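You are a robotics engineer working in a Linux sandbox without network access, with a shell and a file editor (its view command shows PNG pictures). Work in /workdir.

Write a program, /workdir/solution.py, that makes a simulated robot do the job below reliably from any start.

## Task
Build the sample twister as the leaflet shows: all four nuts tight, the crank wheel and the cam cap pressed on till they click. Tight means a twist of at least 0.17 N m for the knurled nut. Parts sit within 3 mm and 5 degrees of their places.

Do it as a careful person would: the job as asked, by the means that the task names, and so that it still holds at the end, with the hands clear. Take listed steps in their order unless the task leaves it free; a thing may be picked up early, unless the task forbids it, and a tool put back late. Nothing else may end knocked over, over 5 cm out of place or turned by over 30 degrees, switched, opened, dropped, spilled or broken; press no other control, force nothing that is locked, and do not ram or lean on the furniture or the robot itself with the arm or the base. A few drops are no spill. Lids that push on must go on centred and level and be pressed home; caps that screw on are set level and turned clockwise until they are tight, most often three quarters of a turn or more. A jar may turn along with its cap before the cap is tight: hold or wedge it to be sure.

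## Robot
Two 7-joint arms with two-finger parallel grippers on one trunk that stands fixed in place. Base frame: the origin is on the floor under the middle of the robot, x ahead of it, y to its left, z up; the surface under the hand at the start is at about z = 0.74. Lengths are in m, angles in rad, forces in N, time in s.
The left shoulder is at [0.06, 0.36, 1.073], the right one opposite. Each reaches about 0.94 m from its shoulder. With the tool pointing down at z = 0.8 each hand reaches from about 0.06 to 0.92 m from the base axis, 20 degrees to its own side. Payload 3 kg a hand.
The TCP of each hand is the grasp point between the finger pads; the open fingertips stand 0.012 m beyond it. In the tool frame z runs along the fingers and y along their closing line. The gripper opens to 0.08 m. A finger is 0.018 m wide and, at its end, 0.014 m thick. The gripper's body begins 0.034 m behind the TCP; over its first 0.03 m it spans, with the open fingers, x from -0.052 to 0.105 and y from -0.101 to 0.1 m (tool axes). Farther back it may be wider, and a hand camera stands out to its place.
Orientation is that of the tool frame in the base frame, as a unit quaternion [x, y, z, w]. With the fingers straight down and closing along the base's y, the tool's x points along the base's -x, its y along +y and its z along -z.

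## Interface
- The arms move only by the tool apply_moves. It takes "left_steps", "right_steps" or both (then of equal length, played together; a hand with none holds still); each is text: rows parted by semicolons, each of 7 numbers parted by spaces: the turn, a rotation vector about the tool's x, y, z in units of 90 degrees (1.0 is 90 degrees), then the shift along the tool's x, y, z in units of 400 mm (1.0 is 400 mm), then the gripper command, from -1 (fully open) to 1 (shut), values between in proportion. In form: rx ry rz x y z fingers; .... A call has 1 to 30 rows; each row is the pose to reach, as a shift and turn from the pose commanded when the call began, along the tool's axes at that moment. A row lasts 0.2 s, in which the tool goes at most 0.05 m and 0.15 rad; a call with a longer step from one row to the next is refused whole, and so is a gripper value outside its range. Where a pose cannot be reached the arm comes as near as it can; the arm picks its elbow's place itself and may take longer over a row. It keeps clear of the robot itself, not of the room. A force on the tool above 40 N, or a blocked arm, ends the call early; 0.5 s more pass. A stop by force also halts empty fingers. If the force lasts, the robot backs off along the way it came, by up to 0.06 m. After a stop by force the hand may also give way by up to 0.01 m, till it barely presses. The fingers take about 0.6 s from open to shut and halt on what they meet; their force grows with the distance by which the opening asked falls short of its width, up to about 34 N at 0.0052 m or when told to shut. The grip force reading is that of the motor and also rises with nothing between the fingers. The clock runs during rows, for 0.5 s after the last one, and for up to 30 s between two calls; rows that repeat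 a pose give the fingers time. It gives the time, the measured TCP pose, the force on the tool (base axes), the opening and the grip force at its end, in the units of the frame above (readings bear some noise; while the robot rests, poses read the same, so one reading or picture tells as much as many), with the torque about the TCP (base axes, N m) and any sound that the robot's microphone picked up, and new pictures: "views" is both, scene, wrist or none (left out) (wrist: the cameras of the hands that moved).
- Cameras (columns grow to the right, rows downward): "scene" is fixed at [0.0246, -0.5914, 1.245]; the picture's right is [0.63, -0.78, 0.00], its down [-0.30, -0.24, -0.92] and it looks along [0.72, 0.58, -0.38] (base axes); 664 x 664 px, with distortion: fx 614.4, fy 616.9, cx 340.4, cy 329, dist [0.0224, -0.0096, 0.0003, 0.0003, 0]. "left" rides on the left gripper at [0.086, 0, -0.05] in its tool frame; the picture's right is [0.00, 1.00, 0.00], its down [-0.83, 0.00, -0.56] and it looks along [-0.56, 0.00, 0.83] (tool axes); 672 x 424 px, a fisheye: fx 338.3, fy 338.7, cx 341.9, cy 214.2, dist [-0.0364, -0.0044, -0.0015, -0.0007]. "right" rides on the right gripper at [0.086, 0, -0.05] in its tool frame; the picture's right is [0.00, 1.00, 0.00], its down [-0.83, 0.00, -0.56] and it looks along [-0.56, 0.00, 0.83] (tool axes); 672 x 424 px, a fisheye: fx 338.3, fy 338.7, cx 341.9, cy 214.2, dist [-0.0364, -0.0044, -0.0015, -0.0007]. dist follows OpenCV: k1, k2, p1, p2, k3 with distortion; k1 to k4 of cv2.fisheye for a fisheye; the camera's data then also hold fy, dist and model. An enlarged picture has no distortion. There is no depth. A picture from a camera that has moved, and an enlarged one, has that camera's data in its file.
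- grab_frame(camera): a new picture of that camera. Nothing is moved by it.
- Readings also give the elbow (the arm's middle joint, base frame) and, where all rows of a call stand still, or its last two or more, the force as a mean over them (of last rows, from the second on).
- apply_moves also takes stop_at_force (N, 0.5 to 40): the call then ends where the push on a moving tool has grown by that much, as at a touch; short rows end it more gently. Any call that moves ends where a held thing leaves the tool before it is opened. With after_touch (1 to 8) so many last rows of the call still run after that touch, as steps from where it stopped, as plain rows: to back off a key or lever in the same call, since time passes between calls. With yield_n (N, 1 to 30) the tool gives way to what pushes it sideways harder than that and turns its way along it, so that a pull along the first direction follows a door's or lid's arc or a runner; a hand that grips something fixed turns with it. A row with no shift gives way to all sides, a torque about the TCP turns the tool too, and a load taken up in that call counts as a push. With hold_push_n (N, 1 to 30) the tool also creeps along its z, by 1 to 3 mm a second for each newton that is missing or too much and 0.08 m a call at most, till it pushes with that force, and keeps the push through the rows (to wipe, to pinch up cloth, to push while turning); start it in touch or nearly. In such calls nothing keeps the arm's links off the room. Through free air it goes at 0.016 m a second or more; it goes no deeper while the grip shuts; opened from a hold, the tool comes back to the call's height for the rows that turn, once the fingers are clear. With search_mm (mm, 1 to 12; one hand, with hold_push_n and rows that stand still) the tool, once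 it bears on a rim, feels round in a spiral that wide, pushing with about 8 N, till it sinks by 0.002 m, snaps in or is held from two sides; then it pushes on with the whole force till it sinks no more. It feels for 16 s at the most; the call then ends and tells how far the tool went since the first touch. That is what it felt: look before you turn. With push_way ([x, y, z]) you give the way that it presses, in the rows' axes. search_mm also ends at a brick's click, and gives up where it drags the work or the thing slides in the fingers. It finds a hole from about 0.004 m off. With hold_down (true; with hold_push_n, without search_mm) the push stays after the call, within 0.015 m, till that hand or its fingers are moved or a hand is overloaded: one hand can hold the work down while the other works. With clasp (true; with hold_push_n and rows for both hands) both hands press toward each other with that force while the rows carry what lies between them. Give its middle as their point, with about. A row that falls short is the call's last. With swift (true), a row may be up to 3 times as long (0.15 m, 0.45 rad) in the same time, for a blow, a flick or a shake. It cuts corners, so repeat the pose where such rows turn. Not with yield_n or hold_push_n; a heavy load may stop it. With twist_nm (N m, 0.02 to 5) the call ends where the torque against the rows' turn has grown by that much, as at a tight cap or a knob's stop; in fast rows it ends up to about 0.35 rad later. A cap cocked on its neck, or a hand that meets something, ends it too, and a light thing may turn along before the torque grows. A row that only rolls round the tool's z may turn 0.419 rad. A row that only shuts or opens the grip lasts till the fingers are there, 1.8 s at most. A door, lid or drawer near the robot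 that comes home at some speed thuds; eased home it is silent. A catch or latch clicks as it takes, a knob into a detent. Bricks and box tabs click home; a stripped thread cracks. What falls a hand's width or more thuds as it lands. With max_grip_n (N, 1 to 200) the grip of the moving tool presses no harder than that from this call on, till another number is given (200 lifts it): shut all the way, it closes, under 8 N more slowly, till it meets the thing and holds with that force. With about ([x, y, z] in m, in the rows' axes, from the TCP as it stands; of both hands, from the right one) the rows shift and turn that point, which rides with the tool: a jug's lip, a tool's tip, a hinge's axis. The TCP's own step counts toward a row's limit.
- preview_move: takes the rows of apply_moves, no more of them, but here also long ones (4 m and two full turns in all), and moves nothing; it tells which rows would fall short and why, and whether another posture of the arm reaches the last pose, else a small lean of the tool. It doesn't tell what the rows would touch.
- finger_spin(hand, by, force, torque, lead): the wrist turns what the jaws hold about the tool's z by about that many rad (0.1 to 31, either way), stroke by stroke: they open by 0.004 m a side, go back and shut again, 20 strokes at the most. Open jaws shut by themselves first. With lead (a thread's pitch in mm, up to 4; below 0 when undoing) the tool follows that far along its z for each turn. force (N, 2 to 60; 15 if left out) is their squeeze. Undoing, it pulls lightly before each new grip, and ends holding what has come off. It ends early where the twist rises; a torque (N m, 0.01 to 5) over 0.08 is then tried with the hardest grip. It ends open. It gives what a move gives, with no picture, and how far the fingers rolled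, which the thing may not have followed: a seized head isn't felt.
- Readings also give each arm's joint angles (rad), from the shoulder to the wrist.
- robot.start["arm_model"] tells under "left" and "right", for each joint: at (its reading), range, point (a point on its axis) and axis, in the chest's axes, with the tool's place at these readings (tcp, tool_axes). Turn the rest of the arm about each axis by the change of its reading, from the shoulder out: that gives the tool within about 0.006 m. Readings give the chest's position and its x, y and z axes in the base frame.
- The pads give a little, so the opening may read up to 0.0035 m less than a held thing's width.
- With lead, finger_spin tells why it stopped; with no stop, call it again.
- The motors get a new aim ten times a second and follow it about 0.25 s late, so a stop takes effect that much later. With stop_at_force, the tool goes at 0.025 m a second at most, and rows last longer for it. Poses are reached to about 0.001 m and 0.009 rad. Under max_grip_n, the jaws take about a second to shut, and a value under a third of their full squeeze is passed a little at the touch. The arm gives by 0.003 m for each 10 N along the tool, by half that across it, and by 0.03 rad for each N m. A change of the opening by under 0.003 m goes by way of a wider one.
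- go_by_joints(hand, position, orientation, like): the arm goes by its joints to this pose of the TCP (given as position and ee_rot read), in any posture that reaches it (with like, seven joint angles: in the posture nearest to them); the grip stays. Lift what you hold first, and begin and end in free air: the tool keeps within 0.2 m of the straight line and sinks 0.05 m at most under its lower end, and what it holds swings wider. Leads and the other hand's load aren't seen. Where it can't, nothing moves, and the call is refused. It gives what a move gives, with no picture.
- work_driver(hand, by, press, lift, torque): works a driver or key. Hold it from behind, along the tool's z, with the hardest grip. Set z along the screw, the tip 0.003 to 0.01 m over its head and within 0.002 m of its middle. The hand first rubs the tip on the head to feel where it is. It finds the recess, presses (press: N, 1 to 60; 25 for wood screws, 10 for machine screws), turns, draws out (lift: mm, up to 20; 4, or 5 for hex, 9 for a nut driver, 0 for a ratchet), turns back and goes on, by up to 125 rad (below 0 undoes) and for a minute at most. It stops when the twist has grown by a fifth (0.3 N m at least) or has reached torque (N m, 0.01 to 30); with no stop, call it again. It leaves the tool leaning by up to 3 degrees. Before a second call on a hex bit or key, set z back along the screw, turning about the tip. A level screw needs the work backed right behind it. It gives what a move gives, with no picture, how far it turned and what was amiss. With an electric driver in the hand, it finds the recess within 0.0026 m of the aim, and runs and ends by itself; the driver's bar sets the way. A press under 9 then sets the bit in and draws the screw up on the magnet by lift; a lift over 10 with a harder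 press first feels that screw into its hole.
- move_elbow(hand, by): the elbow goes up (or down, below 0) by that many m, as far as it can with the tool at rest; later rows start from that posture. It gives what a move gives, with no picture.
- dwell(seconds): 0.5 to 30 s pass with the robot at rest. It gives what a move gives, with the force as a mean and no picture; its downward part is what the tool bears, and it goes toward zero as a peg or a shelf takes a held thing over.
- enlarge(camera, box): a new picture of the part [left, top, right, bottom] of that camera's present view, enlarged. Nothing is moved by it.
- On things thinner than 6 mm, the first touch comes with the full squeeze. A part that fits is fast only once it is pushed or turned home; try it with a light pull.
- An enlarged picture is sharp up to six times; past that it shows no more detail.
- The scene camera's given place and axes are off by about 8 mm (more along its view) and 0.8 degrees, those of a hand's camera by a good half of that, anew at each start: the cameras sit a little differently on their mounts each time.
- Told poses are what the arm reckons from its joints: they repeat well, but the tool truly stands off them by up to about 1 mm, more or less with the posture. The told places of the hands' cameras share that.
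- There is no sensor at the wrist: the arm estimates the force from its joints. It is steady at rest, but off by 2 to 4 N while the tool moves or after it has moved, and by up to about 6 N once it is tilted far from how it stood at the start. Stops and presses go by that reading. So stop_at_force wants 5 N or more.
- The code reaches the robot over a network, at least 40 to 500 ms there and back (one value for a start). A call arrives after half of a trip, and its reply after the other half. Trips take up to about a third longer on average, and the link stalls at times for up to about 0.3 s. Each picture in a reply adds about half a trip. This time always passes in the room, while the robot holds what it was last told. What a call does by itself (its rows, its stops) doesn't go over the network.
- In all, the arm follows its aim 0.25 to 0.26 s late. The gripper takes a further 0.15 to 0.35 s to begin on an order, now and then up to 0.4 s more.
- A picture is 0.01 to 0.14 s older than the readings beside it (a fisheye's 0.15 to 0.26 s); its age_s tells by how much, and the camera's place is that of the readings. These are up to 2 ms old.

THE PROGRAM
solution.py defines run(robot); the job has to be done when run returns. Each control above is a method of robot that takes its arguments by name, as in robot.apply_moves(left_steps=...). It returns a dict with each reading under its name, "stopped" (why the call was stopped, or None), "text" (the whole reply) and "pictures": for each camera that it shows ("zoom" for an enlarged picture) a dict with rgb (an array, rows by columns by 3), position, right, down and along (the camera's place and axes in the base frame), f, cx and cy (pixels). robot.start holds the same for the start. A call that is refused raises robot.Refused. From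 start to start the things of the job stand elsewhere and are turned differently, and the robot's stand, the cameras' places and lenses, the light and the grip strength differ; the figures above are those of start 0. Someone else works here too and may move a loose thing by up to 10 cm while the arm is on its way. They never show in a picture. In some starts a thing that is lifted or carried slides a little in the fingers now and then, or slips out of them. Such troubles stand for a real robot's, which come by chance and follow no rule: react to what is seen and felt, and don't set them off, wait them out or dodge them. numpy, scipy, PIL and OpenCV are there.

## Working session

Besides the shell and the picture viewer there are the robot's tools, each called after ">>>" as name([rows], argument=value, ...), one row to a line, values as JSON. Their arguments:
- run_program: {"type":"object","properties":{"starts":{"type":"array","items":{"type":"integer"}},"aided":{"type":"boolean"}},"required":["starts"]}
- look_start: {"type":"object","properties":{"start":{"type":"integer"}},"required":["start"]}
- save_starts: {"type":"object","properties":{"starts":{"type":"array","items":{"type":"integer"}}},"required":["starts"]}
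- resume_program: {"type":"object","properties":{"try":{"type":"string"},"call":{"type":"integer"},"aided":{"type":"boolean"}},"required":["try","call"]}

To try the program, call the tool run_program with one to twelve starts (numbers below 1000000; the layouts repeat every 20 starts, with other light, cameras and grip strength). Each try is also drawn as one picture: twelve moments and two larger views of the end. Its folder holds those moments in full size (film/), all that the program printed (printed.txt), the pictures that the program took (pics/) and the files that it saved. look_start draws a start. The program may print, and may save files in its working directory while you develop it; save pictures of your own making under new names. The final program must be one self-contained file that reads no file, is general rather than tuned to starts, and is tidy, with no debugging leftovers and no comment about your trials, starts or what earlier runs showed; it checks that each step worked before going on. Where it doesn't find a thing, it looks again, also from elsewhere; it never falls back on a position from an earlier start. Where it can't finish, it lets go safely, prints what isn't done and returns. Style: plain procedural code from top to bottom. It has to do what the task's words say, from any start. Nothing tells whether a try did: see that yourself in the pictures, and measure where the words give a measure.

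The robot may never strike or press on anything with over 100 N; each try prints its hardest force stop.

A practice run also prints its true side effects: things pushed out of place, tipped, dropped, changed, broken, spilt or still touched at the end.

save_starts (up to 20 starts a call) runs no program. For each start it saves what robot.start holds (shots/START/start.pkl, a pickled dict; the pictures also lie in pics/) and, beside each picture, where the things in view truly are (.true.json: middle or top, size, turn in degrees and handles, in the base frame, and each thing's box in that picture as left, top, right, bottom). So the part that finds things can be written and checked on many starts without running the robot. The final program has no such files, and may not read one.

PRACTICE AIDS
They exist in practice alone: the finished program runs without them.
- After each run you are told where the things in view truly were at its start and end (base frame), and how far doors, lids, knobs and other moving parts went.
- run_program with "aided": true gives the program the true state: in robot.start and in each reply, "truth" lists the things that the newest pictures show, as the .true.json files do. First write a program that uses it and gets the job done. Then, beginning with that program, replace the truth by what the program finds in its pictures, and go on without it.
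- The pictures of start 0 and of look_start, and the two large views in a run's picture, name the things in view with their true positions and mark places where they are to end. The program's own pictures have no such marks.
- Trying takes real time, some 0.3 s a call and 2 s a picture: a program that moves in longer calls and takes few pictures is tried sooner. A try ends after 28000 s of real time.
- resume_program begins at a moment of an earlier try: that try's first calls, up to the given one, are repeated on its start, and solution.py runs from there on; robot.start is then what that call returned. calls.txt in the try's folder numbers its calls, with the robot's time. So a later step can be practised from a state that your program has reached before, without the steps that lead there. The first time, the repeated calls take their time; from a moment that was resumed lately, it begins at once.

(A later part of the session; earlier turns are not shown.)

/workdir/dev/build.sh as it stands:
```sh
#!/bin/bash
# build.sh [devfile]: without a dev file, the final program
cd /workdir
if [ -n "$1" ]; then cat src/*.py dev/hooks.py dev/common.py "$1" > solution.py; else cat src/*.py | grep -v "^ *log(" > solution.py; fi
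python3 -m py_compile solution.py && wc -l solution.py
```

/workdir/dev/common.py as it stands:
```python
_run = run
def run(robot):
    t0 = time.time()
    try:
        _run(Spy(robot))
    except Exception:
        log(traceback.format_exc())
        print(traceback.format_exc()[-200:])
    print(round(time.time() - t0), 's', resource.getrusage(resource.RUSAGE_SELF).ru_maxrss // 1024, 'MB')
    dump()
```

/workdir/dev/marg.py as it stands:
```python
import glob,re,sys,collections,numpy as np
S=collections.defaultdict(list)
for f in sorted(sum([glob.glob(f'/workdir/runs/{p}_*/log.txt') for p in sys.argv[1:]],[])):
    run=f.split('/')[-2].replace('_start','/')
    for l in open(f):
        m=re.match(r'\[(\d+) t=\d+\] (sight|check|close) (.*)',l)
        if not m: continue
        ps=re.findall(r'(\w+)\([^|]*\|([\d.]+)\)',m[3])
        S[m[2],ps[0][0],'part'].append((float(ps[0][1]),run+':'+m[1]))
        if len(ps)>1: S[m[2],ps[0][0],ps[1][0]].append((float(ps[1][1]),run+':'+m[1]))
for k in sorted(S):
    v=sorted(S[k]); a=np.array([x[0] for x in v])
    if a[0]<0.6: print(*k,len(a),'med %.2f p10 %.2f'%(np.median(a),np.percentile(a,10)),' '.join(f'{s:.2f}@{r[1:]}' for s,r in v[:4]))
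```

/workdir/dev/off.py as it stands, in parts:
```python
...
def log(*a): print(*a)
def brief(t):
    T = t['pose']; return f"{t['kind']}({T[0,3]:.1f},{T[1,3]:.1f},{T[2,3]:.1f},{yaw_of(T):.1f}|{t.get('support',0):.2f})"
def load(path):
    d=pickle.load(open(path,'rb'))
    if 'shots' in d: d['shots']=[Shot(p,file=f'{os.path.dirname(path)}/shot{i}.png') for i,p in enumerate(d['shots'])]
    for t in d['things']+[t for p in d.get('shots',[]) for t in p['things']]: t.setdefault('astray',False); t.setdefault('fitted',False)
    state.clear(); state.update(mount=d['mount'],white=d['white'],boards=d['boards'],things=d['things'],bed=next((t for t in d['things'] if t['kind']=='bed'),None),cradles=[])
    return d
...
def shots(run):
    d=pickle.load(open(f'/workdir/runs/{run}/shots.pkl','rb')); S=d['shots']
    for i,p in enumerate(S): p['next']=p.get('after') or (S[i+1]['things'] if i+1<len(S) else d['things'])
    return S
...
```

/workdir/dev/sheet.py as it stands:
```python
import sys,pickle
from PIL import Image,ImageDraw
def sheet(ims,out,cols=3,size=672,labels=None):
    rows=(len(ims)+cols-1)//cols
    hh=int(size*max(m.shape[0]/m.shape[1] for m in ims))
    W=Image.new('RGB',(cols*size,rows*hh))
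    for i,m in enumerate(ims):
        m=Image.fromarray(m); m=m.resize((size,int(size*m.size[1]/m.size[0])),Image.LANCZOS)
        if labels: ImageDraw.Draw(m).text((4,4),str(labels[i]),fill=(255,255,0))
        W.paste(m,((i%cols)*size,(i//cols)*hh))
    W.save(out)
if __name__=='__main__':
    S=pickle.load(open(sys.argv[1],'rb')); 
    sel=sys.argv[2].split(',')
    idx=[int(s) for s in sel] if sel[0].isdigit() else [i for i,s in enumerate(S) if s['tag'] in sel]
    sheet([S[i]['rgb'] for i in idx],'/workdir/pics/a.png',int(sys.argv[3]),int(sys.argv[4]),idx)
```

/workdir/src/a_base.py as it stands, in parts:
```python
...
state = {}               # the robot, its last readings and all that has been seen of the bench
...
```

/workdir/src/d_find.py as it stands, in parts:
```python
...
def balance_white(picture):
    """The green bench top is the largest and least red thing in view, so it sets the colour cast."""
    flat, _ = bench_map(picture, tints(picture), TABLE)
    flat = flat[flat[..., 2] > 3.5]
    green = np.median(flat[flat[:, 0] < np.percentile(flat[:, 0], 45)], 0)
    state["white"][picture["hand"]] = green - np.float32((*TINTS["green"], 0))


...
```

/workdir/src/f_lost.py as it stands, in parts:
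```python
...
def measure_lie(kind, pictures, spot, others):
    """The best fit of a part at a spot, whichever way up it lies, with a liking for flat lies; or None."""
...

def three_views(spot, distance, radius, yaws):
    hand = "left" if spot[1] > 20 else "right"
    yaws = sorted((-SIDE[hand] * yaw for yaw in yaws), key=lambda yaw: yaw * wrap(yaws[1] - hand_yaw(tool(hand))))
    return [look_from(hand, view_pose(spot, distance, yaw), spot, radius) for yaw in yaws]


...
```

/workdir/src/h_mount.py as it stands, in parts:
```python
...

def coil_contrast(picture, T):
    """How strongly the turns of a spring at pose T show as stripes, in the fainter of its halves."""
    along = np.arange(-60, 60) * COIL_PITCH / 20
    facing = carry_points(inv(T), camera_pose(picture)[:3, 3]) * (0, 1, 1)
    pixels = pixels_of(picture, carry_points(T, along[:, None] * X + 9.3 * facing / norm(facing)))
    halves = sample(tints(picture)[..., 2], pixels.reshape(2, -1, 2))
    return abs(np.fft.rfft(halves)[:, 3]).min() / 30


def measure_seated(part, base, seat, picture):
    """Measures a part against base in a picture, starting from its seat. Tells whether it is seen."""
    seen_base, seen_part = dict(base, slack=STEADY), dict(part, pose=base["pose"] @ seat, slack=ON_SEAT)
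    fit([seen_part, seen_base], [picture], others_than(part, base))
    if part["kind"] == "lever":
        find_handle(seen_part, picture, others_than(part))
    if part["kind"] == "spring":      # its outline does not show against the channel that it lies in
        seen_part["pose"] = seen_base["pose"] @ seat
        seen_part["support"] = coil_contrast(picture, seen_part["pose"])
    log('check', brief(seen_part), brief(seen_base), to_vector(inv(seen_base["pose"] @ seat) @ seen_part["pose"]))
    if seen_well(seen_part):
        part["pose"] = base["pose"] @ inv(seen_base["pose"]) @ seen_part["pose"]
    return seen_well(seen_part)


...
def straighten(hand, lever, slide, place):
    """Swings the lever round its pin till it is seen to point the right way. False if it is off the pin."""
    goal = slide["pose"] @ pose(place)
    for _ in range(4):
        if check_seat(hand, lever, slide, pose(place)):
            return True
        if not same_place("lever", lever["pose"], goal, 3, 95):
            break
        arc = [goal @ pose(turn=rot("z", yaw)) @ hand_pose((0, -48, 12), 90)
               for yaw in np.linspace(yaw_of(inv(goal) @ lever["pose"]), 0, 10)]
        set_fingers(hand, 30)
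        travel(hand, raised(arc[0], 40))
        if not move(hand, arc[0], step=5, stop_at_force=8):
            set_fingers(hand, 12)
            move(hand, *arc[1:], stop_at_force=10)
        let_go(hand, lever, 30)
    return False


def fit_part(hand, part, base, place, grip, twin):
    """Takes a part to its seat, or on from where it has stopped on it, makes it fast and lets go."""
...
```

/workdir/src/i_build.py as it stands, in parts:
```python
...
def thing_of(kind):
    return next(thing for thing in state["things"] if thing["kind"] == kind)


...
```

View /workdir/runs/028_start162/film.png

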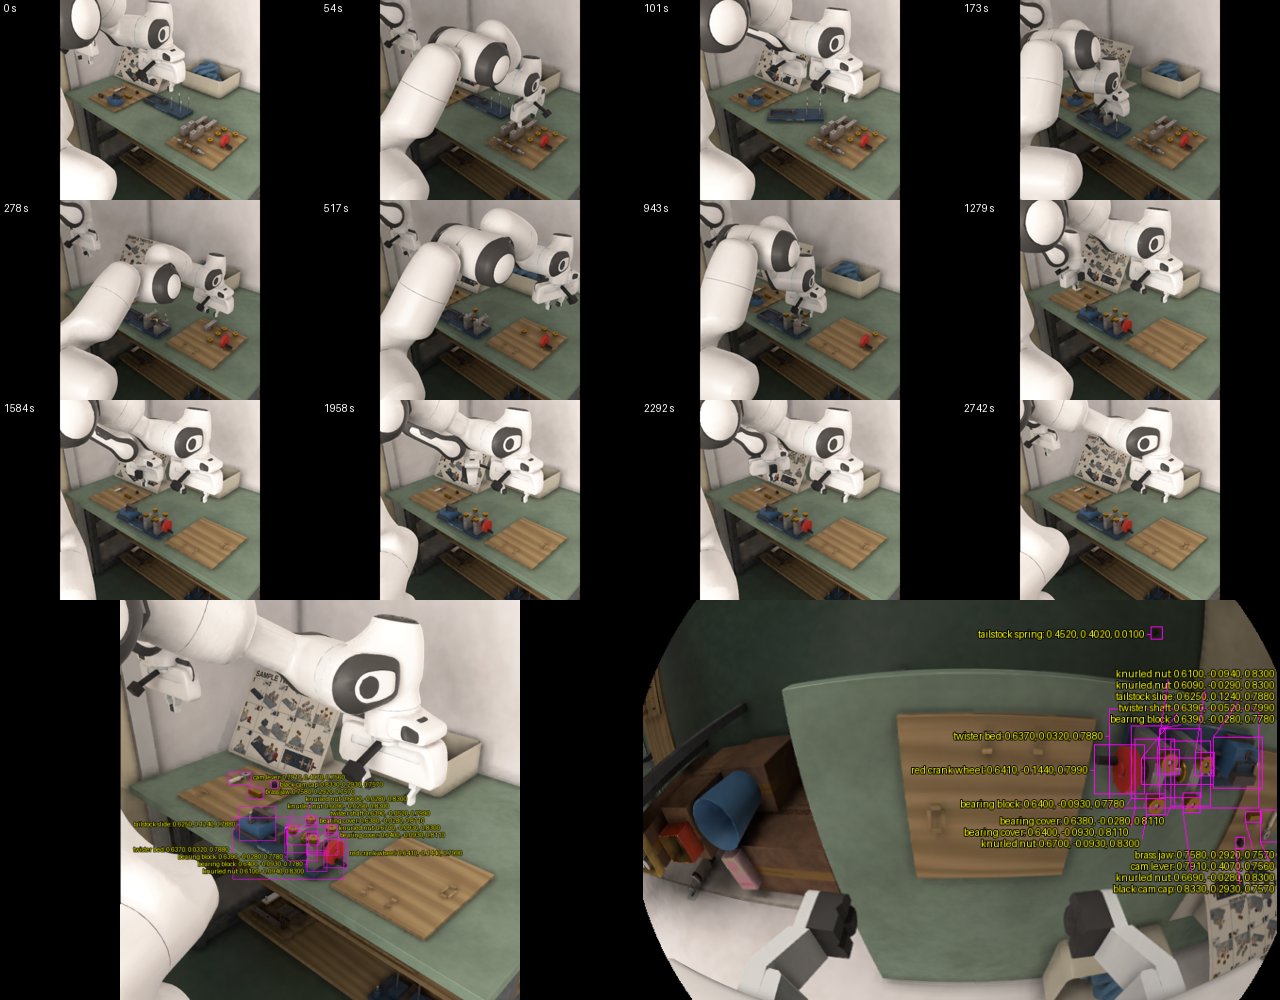

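```bash
cd /workdir; cat dev/off.py; grep -h "inspect spring" runs/0[12]*/log.txt | wc -l; grep -H "inspect spring" runs/0[12]*/log.txt | sed 's/np.float32//; s/array//; s/runs.//; s/.log.txt//' | awk -F"', " '{split($2,a,","); if (a[1]+0>0.05) print}' | cut -c1-170
```

```text
import glob,pickle,sys,time
exec(compile(''.join(open(f).read() for f in sorted(glob.glob('/workdir/src/[a-y]_*.py'))),'lib','exec'))
sys.path.insert(0,'/workdir/dev')
from sheet import sheet
np.set_printoptions(precision=2, suppress=True, linewidth=200)
NAME={'twister bed':'bed','bearing block':'block','bearing cover':'cover','twister shaft':'shaft','tailstock slide':'slide','tailstock spring':'spring','brass jaw':'jaw','cam lever':'lever','knurled nut':'nut','red crank wheel':'wheel','black cam cap':'cap'}
import os
class Shot(dict):
    def __missing__(self,k):
        if k!='rgb': raise KeyError(k)
        self['rgb']=cv2.imread(self['file'])[...,::-1].copy(); return self['rgb']
def log(*a): print(*a)
def brief(t):
    T = t['pose']; return f"{t['kind']}({T[0,3]:.1f},{T[1,3]:.1f},{T[2,3]:.1f},{yaw_of(T):.1f}|{t.get('support',0):.2f})"
def load(path):
    d=pickle.load(open(path,'rb'))
    if 'shots' in d: d['shots']=[Shot(p,file=f'{os.path.dirname(path)}/shot{i}.png') for i,p in enumerate(d['shots'])]
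    for t in d['things']+[t for p in d.get('shots',[]) for t in p['things']]: t.setdefault('astray',False); t.setdefault('fitted',False)
    state.clear(); state.update(mount=d['mount'],white=d['white'],boards=d['boards'],things=d['things'],bed=next((t for t in d['things'] if t['kind']=='bed'),None),cradles=[])
    return d
def true_thing(t):
    k=NAME[t['name']]; c=np.array(t['centre'])*1000; yaw=t['yaw']+{'shaft':-90,'spring':90,'wheel':90}.get(k,0)
    z=740 if k=='bed' else 749+AXIS_HEIGHT.get(k,0)
    off={'shaft':(7,0,0),'wheel':(-21.75,0,0),'lever':(0,25.7,0)}.get(k,(0,0,0))
    return new_thing(k,pose((c[0],c[1],z),rot('z',yaw))@pose(off))
def draw(p,things,others=()):
    im=p['rgb'].copy()
    for t in things:
        P,_=visible_edges(t,p,list(things)+list(others),1.5)
        if len(P)<5: continue
        m=match_edges(t,p,list(things)+list(others),1.2)
        hit=((abs(m['found'])<max(0.55,1.2/m['scale']))&(m['strength']>0)).any(1)
        for u,g in zip(pixels_of(p,carry_points(t['pose'],P)),hit): cv2.circle(im,tuple(int(v*16) for v in u),20,(0,255,0) if g else (255,0,0),-1,cv2.LINE_AA,4)
    return im
def show(ims,cols=3,size=600,labels=None): sheet(ims,'/workdir/pics/a.png',cols,size,labels)
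def load004():
    import json
    S=pickle.load(open('/workdir/runs/004_start0/shots.pkl','rb')); st=json.load(open('/workdir/dev/dims.json'))
    d=load('/workdir/runs/007_start0/cal.pkl'); last=None; vid=-1
    for h in HANDS: state['mount'][h]=from_vector(np.array(st['cam'][h][:6]))
    for p in S:
        p['first']= last is None or np.abs(last-p['tcp']).max()>1e-3
        vid+=p['first']; last=p['tcp']; T=p['tcp'].copy(); T[:3,3]*=1000; v=st['view'][str(vid)]
        p.update(told=pose(v[:3])@pose(np.array(p['position'])*1000,Rotation.from_matrix(np.c_[p['right'],p['down'],p['along']]).as_matrix())@from_vector(np.r_[0,0,0,np.array(v[3:])*0.1]),tool=T,opening=80,shift=np.zeros(3),cache={})
    TH={k:new_thing(k,pose(np.array(o['p'][:3])+(0,0,AXIS_HEIGHT.get(k,0)),rot('z',o['p'][3]))) for k,o in st['obj'].items()}
    return S,TH
def refit(kind,build,d,groups,fixed=(),reaches=(1.5,1,0.7,0.5,0.5),wobble=0.3):
    """groups: list of (thing, pictures, others); fits the dict d of dimensions with the poses"""
    keys=[k for k in d if k not in fixed]
    for reach in reaches:
        SHAPES[kind]=build(d); rows=[];F=[];Wt=[]
        pics=[(gi,p) for gi,g in enumerate(groups) for p in g[1]]; n=len(keys)+6*len(groups)+3*len(pics)
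        for j,(gi,p) in enumerate(pics):
            th,_,oth=groups[gi]; m=match_edges(th,p,oth,reach)
            if not m: continue
            eye=carry_points(inv(th['pose']),camera_pose(p)[:3,3]); sp=1.5 if reach<2 else 2.5
            P,_=outline(SHAPES[kind],eye,sp); V,_=visible_edges(th,p,oth,sp)
            idx=np.array([np.argmin(abs(P-v).sum(1)) for v in V]); R=np.zeros((len(V),n))
            for i,k in enumerate(keys):
                for e in (1e-4,-1e-4):
                    P2,_=outline(build({**d,k:d[k]+e}),eye,sp)
                    if len(P2)==len(P): R[:,i]=((P2-P)[idx]*m['by_thing'][:,:3]).sum(1)/e; break
            R[:,len(keys)+6*gi:][:,:6]=m['by_thing']; R[:,len(keys)+6*len(groups)+3*j:][:,:3]=m['by_shift']
            rows.append(R);F.append(m['found']);Wt.append(m['strength'])
        J=np.vstack(rows);F=np.vstack(F);Wt=np.vstack(Wt)
        K=np.concatenate([np.ones(len(keys))]+[1/(g[0]['slack']*0.3+1e-4)**2 for g in groups]+[np.full(3*len(pics),1/wobble**2)])
        mv=np.r_[np.zeros(len(keys)+6*len(groups)),np.concatenate([p['shift'] for _,p in pics])]; c=np.zeros(n)
        for sh in (1,.7,.5,.4,.3,.3):
            near=1/(1+((F-(J@c)[:,None])/(sh*max(reach,0.7)))**2)**2; w=4*near*near*Wt/((near*Wt).sum(1,keepdims=True)+1e-9)
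            c=np.linalg.solve((J.T*w.sum(1))@J+np.diag(K),J.T@(w*F).sum(1)-K*mv)
        for i,k in enumerate(keys): d[k]+=c[i]
        for gi,g in enumerate(groups): g[0]['pose']=g[0]['pose']@from_vector(c[len(keys)+6*gi:][:6])
        for j,(_,p) in enumerate(pics): p['shift']=p['shift']+c[len(keys)+6*len(groups)+3*j:][:3]
    SHAPES[kind]=build(d)
    print(kind,{k:round(float(v),2) for k,v in d.items()},[round(edge_support([m for m in [match_edges(groups[gi][0],p,groups[gi][2],1.2)] if m]),2) for gi,p in pics])
def shots(run):
    d=pickle.load(open(f'/workdir/runs/{run}/shots.pkl','rb')); S=d['shots']
    for i,p in enumerate(S): p['next']=p.get('after') or (S[i+1]['things'] if i+1<len(S) else d['things'])
    return S
def near(p,kind,place):
    return dict(min([t for t in p['next'] if t['kind']==kind],key=lambda t:norm(t['pose'][:3,3]-place)))
93
021_start13:[552 t=1063] inspect spring [647.77 435.48 758.72] ('spring(647.0,435.3,759.5,-113.1|0.58)', 0.5, ([ 0.04, -0.07, -1.  ]))
021_start13:[573 t=1103] inspect spring [652.6  441.44 758.63] ('spring(652.3,440.0,759.7,140.6|0.56)', 0.48, ([-0.05, -0.59, -0.8 ]))
021_start13:[607 t=1172] inspect spring [642.88  61.88 769.93] ('spring(646.2,65.2,767.6,-92.8|0.28)', 0.22, ([ 0.02, -1.  ,  0.01]))
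021_start14:[449 t=908] inspect spring [682.99 206.42 754.97] ('spring(684.8,207.4,750.4,-99.3|0.47)', 0.14, ([ 0.01, -0.1 , -0.99]))
021_start14:[455 t=922] inspect spring [667.47 208.29 778.96] ('spring(685.2,207.4,750.2,-101.5|0.45)', 0.08, ([ 0.03, -0.21, -0.98]))
021_start14:[473 t=960] inspect spring [688.1  205.59 755.35] ('spring(685.1,207.3,750.2,-118.8|0.49)', 0.08, ([-0.03,  0.12, -0.99]))
021_start14:[485 t=986] inspect spring [697.78 214.63 777.61] ('spring(685.2,207.3,750.5,-131.0|0.48)', 0.06, ([-0.04,  0.11, -0.99]))
021_start14:[497 t=1011] inspect spring [682.93 205.99 755.04] ('spring(684.7,207.5,750.5,75.3|0.49)', 0.17, ([-0.02,  0.12, -0.99]))
021_start14:[503 t=1024] inspect spring [666.22 211.67 779.02] ('spring(685.0,207.8,750.4,100.6|0.47)', 0.11, ([-0.02, -0.3 , -0.95]))
021_start14:[521 t=1063] inspect spring [686.35 206.08 754.62] ('spring(684.8,207.3,750.7,-58.0|0.50)', 0.17, ([-0.01, -0.02, -1.  ]))
021_start14:[527 t=1077] inspect spring [641.41  77.11 771.24] ('spring(643.7,73.6,767.9,71.5|0.25)', 0.2, ([ 0.64, -0.71,  0.28]))
021_start14:[613 t=1244] inspect spring [682.85 205.85 755.11] ('spring(684.9,207.5,750.6,21.9|0.46)', 0.13, ([-0.02,  0.04, -1.  ]))
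021_start14:[625 t=1271] inspect spring [668.05 207.23 778.83] ('spring(685.0,207.6,750.2,105.1|0.45)', 0.11, ([-0.03, -0.3 , -0.95]))
021_start14:[661 t=1343] inspect spring [682.52 205.96 755.28] ('spring(684.7,207.3,750.7,75.8|0.50)', 0.17, ([-0.02,  0.13, -0.99]))
021_start14:[667 t=1356] inspect spring [667.87 209.9  778.16] ('spring(685.0,207.4,750.4,60.3|0.51)', 0.14, ([-0.02,  0.09, -1.  ]))
021_start14:[685 t=1395] inspect spring [686.44 205.56 755.33] ('spring(684.9,207.4,750.4,-49.5|0.48)', 0.16, ([-0.02, -0.04, -1.  ]))
021_start14:[691 t=1409] inspect spring [640.79  76.2  774.48] ('spring(643.4,76.9,769.7,-111.6|0.19)', 0.19, ([ 0.19, -0.88, -0.44]))
021_start14:[697 t=1424] inspect spring [659.22 191.36 778.79] ('spring(685.0,207.5,750.4,72.4|0.46)', 0.1, ([-0.03,  0.2 , -0.98]))
021_start16:[590 t=1111] inspect spring [659.99 357.41 758.26] ('spring(660.4,355.7,760.0,-86.3|0.59)', 0.53, ([-0.  , -0.1 ,  0.99]))
021_start16:[607 t=1140] inspect spring [660.22 360.99 756.18] ('spring(660.4,357.2,758.4,93.0|0.50)', 0.51, ([ 0.  , -0.21,  0.98]))
021_start16:[622 t=1156] inspect spring [661.02 359.8  757.1 ] ('spring(660.4,357.4,758.5,-87.0|0.55)', 0.57, ([-0.  , -0.15,  0.99]))
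021_start16:[637 t=1172] inspect spring [661.03 361.14 756.32] ('spring(660.5,357.1,758.6,-87.2|0.63)', 0.67, ([-0.  ,  0.05,  1.  ]))
021_start16:[654 t=1191] inspect spring [659.73 361.78 756.06] ('spring(659.9,357.0,758.5,92.4|0.59)', 0.61, ([ 0.  , -0.21,  0.98]))
021_start16:[669 t=1214] inspect spring [660.78 358.09 758.67] ('spring(660.8,357.1,760.2,93.3|0.51)', 0.44, ([-0.01,  1.  ,  0.04]))
021_start16:[684 t=1239] inspect spring [661.12 356.89 759.56] ('spring(660.9,355.7,758.6,-87.3|0.55)', 0.58, ([-0.  ,  0.3 ,  0.95]))
021_start16:[701 t=1269] inspect spring [661.68 356.28 757.68] ('spring(660.3,355.2,760.1,-85.8|0.60)', 0.51, ([-0.01,  0.06,  1.  ]))
021_start17:[542 t=928] inspect spring [722.74  73.88 754.74] ('spring(725.2,73.6,750.6,-90.2|0.56)', 0.24, ([-0.03, -0.33,  0.94]))
023_start118:[319 t=1165] inspect spring [654.55 431.76 758.16] ('spring(654.5,430.5,759.5,-93.0|0.66)', 0.56, ([0.  , 0.21, 0.98]))
023_start118:[334 t=1191] inspect spring [654.86 431.59 758.5 ] ('spring(654.7,430.7,758.7,87.8|0.62)', 0.58, ([ 0., -0.,  1.]))
023_start127:[323 t=1223] inspect spring [644.5  407.52 758.47] ('spring(644.1,407.0,758.7,-86.2|0.57)', 0.53, ([ 0.  , -0.07,  1.  ]))
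028_start162:[381 t=1416] inspect spring [632.51  64.16 774.73] ('spring(634.5,62.9,769.7,-94.7|0.32)', 0.26, ([-0.63,  0.47,  0.62]))
028_start162:[415 t=1497] inspect spring [632.31  65.82 769.48] ('spring(635.2,62.7,766.4,-110.8|0.30)', 0.2, ([ 0.3 , -0.95, -0.07]))
028_start162:[421 t=1512] inspect spring [640.2   61.74 747.91] ('spring(633.9,67.1,766.6,9.8|0.23)', 0.2, ([ 0.3 ,  0.24, -0.92]))
028_start162:[448 t=1588] inspect spring [650.99  61.62 789.  ] ('spring(645.0,59.3,776.2,82.6|0.24)', 0.19, ([0.83, 0.48, 0.28]))
028_start162:[461 t=1622] inspect spring [632.54  63.78 774.94] ('spring(634.9,62.8,766.4,-109.5|0.29)', 0.21, ([ 0.3 , -0.94, -0.16]))
028_start162:[475 t=1658] inspect spring [638.65  60.97 749.43] ('spring(635.2,69.3,763.1,-82.6|0.29)', 0.21, ([0.64, 0.5 , 0.58]))
028_start162:[489 t=1690] inspect spring [631.68  56.13 777.77] ('spring(634.5,62.5,770.0,-77.7|0.30)', 0.27, ([ 0.07,  0.53, -0.84]))
028_start162:[521 t=1768] inspect spring [632.18  65.96 769.58] ('spring(634.9,62.7,766.1,70.8|0.28)', 0.21, ([-0.29,  0.95, -0.12]))
028_start162:[527 t=1782] inspect spring [640.03  59.6  747.57] ('spring(634.9,64.4,759.8,-28.6|0.32)', 0.15, ([ 0.83, -0.25, -0.49]))
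028_start162:[548 t=1841] inspect spring [646.66  63.52 778.25] ('spring(643.7,61.9,776.9,-53.5|0.23)', 0.22, ([ 0.85, -0.51,  0.13]))
028_start162:[582 t=1930] inspect spring [632.16  63.89 770.84] ('spring(634.8,62.7,766.2,69.7|0.30)', 0.2, ([-0.34,  0.94, -0.08]))
028_start162:[588 t=1944] inspect spring [639.07  58.89 747.56] ('spring(636.2,65.4,759.4,-66.9|0.27)', 0.17, ([ 0.3 ,  0.88, -0.37]))
028_start162:[610 t=2007] inspect spring [647.19  63.8  777.77] ('spring(640.6,63.1,771.9,132.8|0.28)', 0.23, ([ 0.86,  0.19, -0.48]))
028_start162:[634 t=2075] inspect spring [632.04  65.04 770.47] ('spring(634.6,63.6,769.4,-76.7|0.25)', 0.22, ([-0.62, -0.17,  0.76]))
028_start162:[648 t=2112] inspect spring [640.5   62.85 748.48] ('spring(635.4,68.0,761.0,113.8|0.18)', 0.12, ([-0.35, -0.89, -0.3 ]))
028_start162:[675 t=2184] inspect spring [650.75  63.28 783.73] ('spring(639.4,62.7,772.7,57.7|0.31)', 0.28, ([ 0.63, -0.66,  0.41]))
028_start162:[709 t=2269] inspect spring [632.23  65.16 770.5 ] ('spring(635.0,65.3,762.7,75.9|0.26)', 0.22, ([ 0.81, -0.48,  0.34]))
028_start162:[715 t=2284] inspect spring [639.5   60.5  747.62] ('spring(634.9,63.6,766.9,68.6|0.15)', 0.14, ([-0.25,  0.9 , -0.35]))
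028_start162:[736 t=2344] inspect spring [645.82  65.02 775.58] ('spring(645.1,59.5,779.5,-160.8|0.22)', 0.19, ([-0.81, -0.37,  0.46]))
028_start162:[755 t=2392] inspect spring [632.59  64.24 772.7 ] ('spring(635.1,62.9,766.3,-122.1|0.23)', 0.15, ([ 0.3 , -0.82, -0.48]))
028_start162:[761 t=2406] inspect spring [638.96  59.51 748.19] ('spring(634.6,67.4,764.2,4.4|0.24)', 0.22, ([ 0.32,  0.27, -0.91]))
028_start162:[781 t=2455] inspect spring [631.53  56.12 778.71] ('spring(635.1,62.6,766.0,69.7|0.35)', 0.23, ([-0.33,  0.94,  0.01]))
028_start162:[813 t=2531] inspect spring [631.1   63.3  772.81] ('spring(634.6,64.1,767.2,-17.5|0.24)', 0.19, ([-0.42, -0.57, -0.7 ]))
028_start162:[819 t=2546] inspect spring [639.48  56.92 748.34] ('spring(634.7,67.0,765.8,-158.1|0.19)', 0.18, ([-0.32, -0.21, -0.92]))
028_start162:[847 t=2626] inspect spring [649.8   62.38 783.89] ('spring(641.1,57.8,773.8,59.6|0.33)', 0.19, ([-0.73,  0.1 , -0.67]))
028_start162:[860 t=2660] inspect spring [632.46  62.68 776.97] ('spring(634.4,61.2,769.0,135.0|0.34)', 0.22, ([-0.62,  0.17, -0.77]))
028_start162:[886 t=2720] inspect spring [634.49  62.26 762.02] ('spring(634.7,65.2,762.0,-103.7|0.32)', 0.27, ([-0.82,  0.44,  0.37]))
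```

```bash
cd /workdir; ls runs/021_start13 | head -5; ls runs/021_start14/*.png | wc -l; cat > dev/t15.py <<'E'
exec(open('/workdir/dev/off.py').read())
import re
for run in sys.argv[1:]:
    d=load(f'runs/{run}/shots.pkl'); S=d['shots']; last=[]; n=0
    for line in open(f'runs/{run}/log.txt'):
        m=re.search(r'picture (\d+)',line)
        if m: last.append(int(m.group(1)))
        m=re.search(r"inspect spring \[([^\]]*)\].*\)', (?:np.float32\()?(-?[0-9.]+)",line)
        if m and float(m.group(2))>0.1 and n<8:
            n+=1
            spot=np.array(m.group(1).split(),float); P=[S[i] for i in last[-3:]]
            state['mount'][P[0]['hand']]=P[0]['mount']; state['things']=P[-1]['things']; state['bed']=thing_of('bed')
            others=[t for t in P[-1]['things'] if t['kind']!='spring' and not t['astray']]
            f=measure_lie('spring',P,spot,others)
            print(run,last[-1],brief(f),round(float(f['merit']),2),f['pose'][:3,0],np.array([coil_contrast(p,f['pose']) for p in P]))
            for p in P: p.pop('rgb',None); p['cache']={}
E
python3 dev/t15.py 021_start13 021_start14 021_start16 021_start17 023_start118 023_start127 028_start162
```

```text
calls.txt
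film
film.png
log.txt
pics
328
021_start13 140 spring(647.0,435.3,759.5,-113.6|0.58) 0.49 [ 0.66 -0.75  0.05] [0.24 0.27 0.22]
021_start13 147 spring(652.2,440.0,759.8,-39.4|0.57) 0.49 [ 0.65 -0.75  0.06] [0.2  0.31 0.22]
021_start13 158 spring(638.2,62.5,778.7,88.4|0.25) 0.2 [ 0.03  1.   -0.01] [0.38 0.46 0.19]
021_start14 170 spring(684.8,207.4,750.3,-73.5|0.50) 0.35 [ 0.04 -1.   -0.01] [0.25 0.27 0.43]
021_start14 194 spring(684.7,207.5,750.5,-92.1|0.48) 0.33 [ 0.03 -1.    0.  ] [0.24 0.24 0.44]
021_start14 197 spring(685.0,207.6,750.4,-60.9|0.43) 0.26 [ 0.03 -1.    0.04] [0.32 0.29 0.22]
021_start14 206 spring(684.8,207.3,750.7,-125.7|0.51) 0.36 [ 0.02 -1.    0.03] [0.24 0.25 0.4 ]
021_start14 209 spring(643.6,76.4,769.4,-106.7|0.16) 0.16 [-0.11 -0.98  0.16] [0.05 0.   0.01]
021_start14 251 spring(684.9,207.7,750.6,103.4|0.45) 0.29 [-0.04  1.   -0.02] [0.24 0.24 0.41]
021_start14 257 spring(685.0,207.4,750.3,134.4|0.45) 0.3 [ 0.04 -1.    0.04] [0.24 0.24 0.31]
021_start14 275 spring(684.7,207.3,750.6,84.2|0.50) 0.35 [-0.04  1.   -0.01] [0.25 0.28 0.41]
021_start16 139 spring(660.3,355.7,760.0,-86.3|0.59) 0.53 [ 0.06 -1.   -0.  ] [0.15 0.18 0.32]
021_start16 146 spring(660.4,357.3,758.6,-87.1|0.49) 0.5 [ 0.05 -1.   -0.  ] [0.23 0.24 0.24]
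021_start16 153 spring(660.8,352.1,761.6,174.2|0.46) 0.47 [ 0. -0.  1.] [0.24 0.24 0.24]
021_start16 160 spring(660.5,356.7,758.5,92.9|0.49) 0.51 [-0.05  1.    0.  ] [0.21 0.22 0.22]
021_start16 167 spring(659.9,357.0,758.5,-87.6|0.59) 0.61 [ 0.04 -1.   -0.  ] [0.2  0.21 0.21]
021_start16 174 spring(660.8,357.1,760.2,94.1|0.50) 0.43 [-0.07  1.   -0.  ] [0.21 0.19 0.28]
021_start16 181 spring(660.4,355.0,760.2,-86.1|0.60) 0.57 [ 0.07 -1.   -0.01] [0.16 0.25 0.2 ]
021_start16 188 spring(660.3,355.3,760.1,94.2|0.61) 0.52 [-0.07  1.    0.  ] [0.15 0.16 0.22]
021_start17 120 spring(725.2,73.6,750.6,89.9|0.56) 0.43 [0.01 1.   0.04] [0.19 0.19 0.26]
023_start118 62 spring(654.7,430.7,758.7,87.8|0.60) 0.56 [0.04 1.   0.  ] [0.15 0.21 0.28]
023_start118 69 spring(654.7,430.5,758.5,-92.2|0.61) 0.57 [-0.04 -1.   -0.  ] [0.15 0.21 0.29]
023_start127 62 spring(644.1,406.9,758.6,93.6|0.59) 0.56 [-0.06  1.    0.  ] [0.17 0.18 0.29]
028_start162 96 spring(635.4,63.2,762.4,-172.9|0.32) 0.14 [-0.17  0.59  0.79] [0.09 0.01 0.  ]
028_start162 109 spring(635.0,63.4,766.8,-117.2|0.27) 0.2 [-0.01 -0.96  0.27] [0.04 0.01 0.02]
028_start162 112 spring(634.8,66.5,766.2,-171.7|0.19) 0.17 [ 0.01  0.94 -0.35] [0.01 0.01 0.04]
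028_start162 124 spring(639.7,63.7,773.7,-110.0|0.26) 0.24 [-0.16 -0.74 -0.65] [0.01 0.01 0.01]
028_start162 130 spring(634.9,63.0,766.4,-120.8|0.33) 0.25 [ 0.01 -0.95  0.31] [0.03 0.01 0.02]
028_start162 136 spring(633.0,64.2,768.9,53.6|0.25) 0.22 [ 0.09  0.92 -0.38] [0.01 0.   0.04]
028_start162 142 spring(635.4,68.9,763.1,-111.0|0.36) 0.24 [-0.13 -0.73  0.67] [0.1  0.02 0.  ]
028_start162 154 spring(634.8,61.6,766.6,-89.5|0.30) 0.19 [ 0.03 -0.95  0.31] [0.05 0.01 0.02]
```

```bash
cd /workdir; python3 - <<'E'
import re
f=open('src/f_lost.py').read()
h=open('src/h_mount.py').read()
a=h.index('def coil_contrast'); b=h.index('def measure_seated')
coil=h[a:b]; h=h[:a]+h[b:]
f=f.replace('def three_views(', coil+'def three_views(')
f=f.replace('''        return False
    part.update(pose=found["pose"], support''','''        return False
    if kind == "spring" and np.median([coil_contrast(picture, found["pose"]) for picture in pictures]) < 0.1:
        return False
    part.update(pose=found["pose"], support''')
open('src/f_lost.py','w').write(f); open('src/h_mount.py','w').write(h)
E
grep -n "coil_contrast" src/*; cat dev/lab.py; python3 dev/marg.py 028 | tail -30
```

```text
src/f_lost.py:158:def coil_contrast(picture, T):
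src/f_lost.py:181:    if kind == "spring" and np.median([coil_contrast(picture, found["pose"]) for picture in pictures]) < 0.1:
src/h_mount.py:159:        seen_part["support"] = coil_contrast(picture, seen_part["pose"])
def tighten(hand, part): return True
SEATING['nut'] = (8, 0, (0, 0, 22))
STEPS = [(h, k, b, (p[0], p[1], 88) if k == 'nut' else p) for h, k, b, p in STEPS]
_sight = sight
RNG = np.random.default_rng(int(time.time() * 1000) % 100000)
def sight(hand, part, base, seat):
    if not part.get('dropped') and RNG.random() < SHARE:
        part['dropped'] = True
        hover = base["pose"] @ pose(SEATING[part["kind"]][2]) @ seat @ inv(part["held"])
        way = route(hand, tool(hand), hover); share = RNG.uniform(0, 1.2)
        place = way[0][:3, 3] + min(share, 1) * (way[-2] - way[0])[:3, 3]
        if RNG.random() < 0.5:
            place = tool(hand)[:3, 3] + (RNG.normal() * 4, RNG.normal() * 4, RNG.uniform(25, 110))
            move(hand, hand_pose(place, hand_yaw(tool(hand)), RNG.uniform(-LEAN, LEAN)))
        else: travel(hand, hand_pose(place, hand_yaw(tool(hand)), RNG.uniform(-LEAN, LEAN)))
        log('DROP', part['kind'], place)
        set_fingers(hand, opening(hand) + 8); move(hand, tool(hand), rest=4); state['gripped'][hand] = 10
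        raise Lost
    _sight(hand, part, base, seat)
_follow_ok = can_follow
def can_follow(hand, goals):
    state['calls'] += 1
    try: r = state["robot"].preview_move(**{hand + "_steps": rows_text(hand, tool(hand), goals)})
    except state['robot'].Refused as e: log('preview refused', e); return False
    T = goals[-1]; ok = "every row is in reach" in r["text"]
    log('preview', hand, len(goals), T[:3, 3].round(), T[:3, 2], round(hand_yaw(T)), r['text'][:200].replace('\n', ' '))
    return ok
SHARE, LEAN = 0.8, 15
_mount = mount
def mount(hand, part, base, place):
    if state.get('skip' + hand): return
    try: _mount(hand, part, base, place)
    except Stuck as e:
        log('STUCK', e); print('STUCK', e); state['skip' + hand] = True; clear_hands()
        if hand == 'right': STEPS[:] = STEPS

check jaw part 7 med 0.72 p10 0.62 0.53@28/165:317 0.68@28/161:335 0.70@28/166:334 0.72@28/167:342
check lever slide 14 med 0.71 p10 0.65 0.55@28/167:360 0.64@28/165:335 0.66@28/167:383 0.67@28/165:357
check nut part 32 med 0.73 p10 0.68 0.58@28/167:217 0.59@28/162:206 0.67@28/167:265 0.68@28/162:251
check slide bed 8 med 0.71 p10 0.61 0.55@28/163:275 0.63@28/160:357 0.65@28/167:306 0.69@28/165:281
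check spring part 31 med 0.02 p10 0.01 0.00@28/162:306 0.00@28/162:558 0.00@28/162:870 0.01@28/162:393
close spring part 8 med 0.51 p10 0.49 0.48@28/161:302 0.49@28/163:278 0.49@28/164:289 0.50@28/160:360
sight spring part 7 med 0.44 p10 0.37 0.30@28/160:366 0.41@28/164:295 0.43@28/165:290 0.44@28/166:306
```

```bash
cd /workdir; sed -i 's/^SHARE, LEAN = .*/SHARE, LEAN = 0.4, 8/' dev/lab.py; sed -i 's/^RNG = np.random.default_rng(int(time.time() \* 1000) % 100000)/RNG = np.random.default_rng()/' dev/lab.py; dev/build.sh dev/lab.py; du -sh runs; df -h /workdir | tail -1
```

```text
2099 solution.py
8.3G	runs
/dev/vda        252G  9.8G   72G  13% /
```

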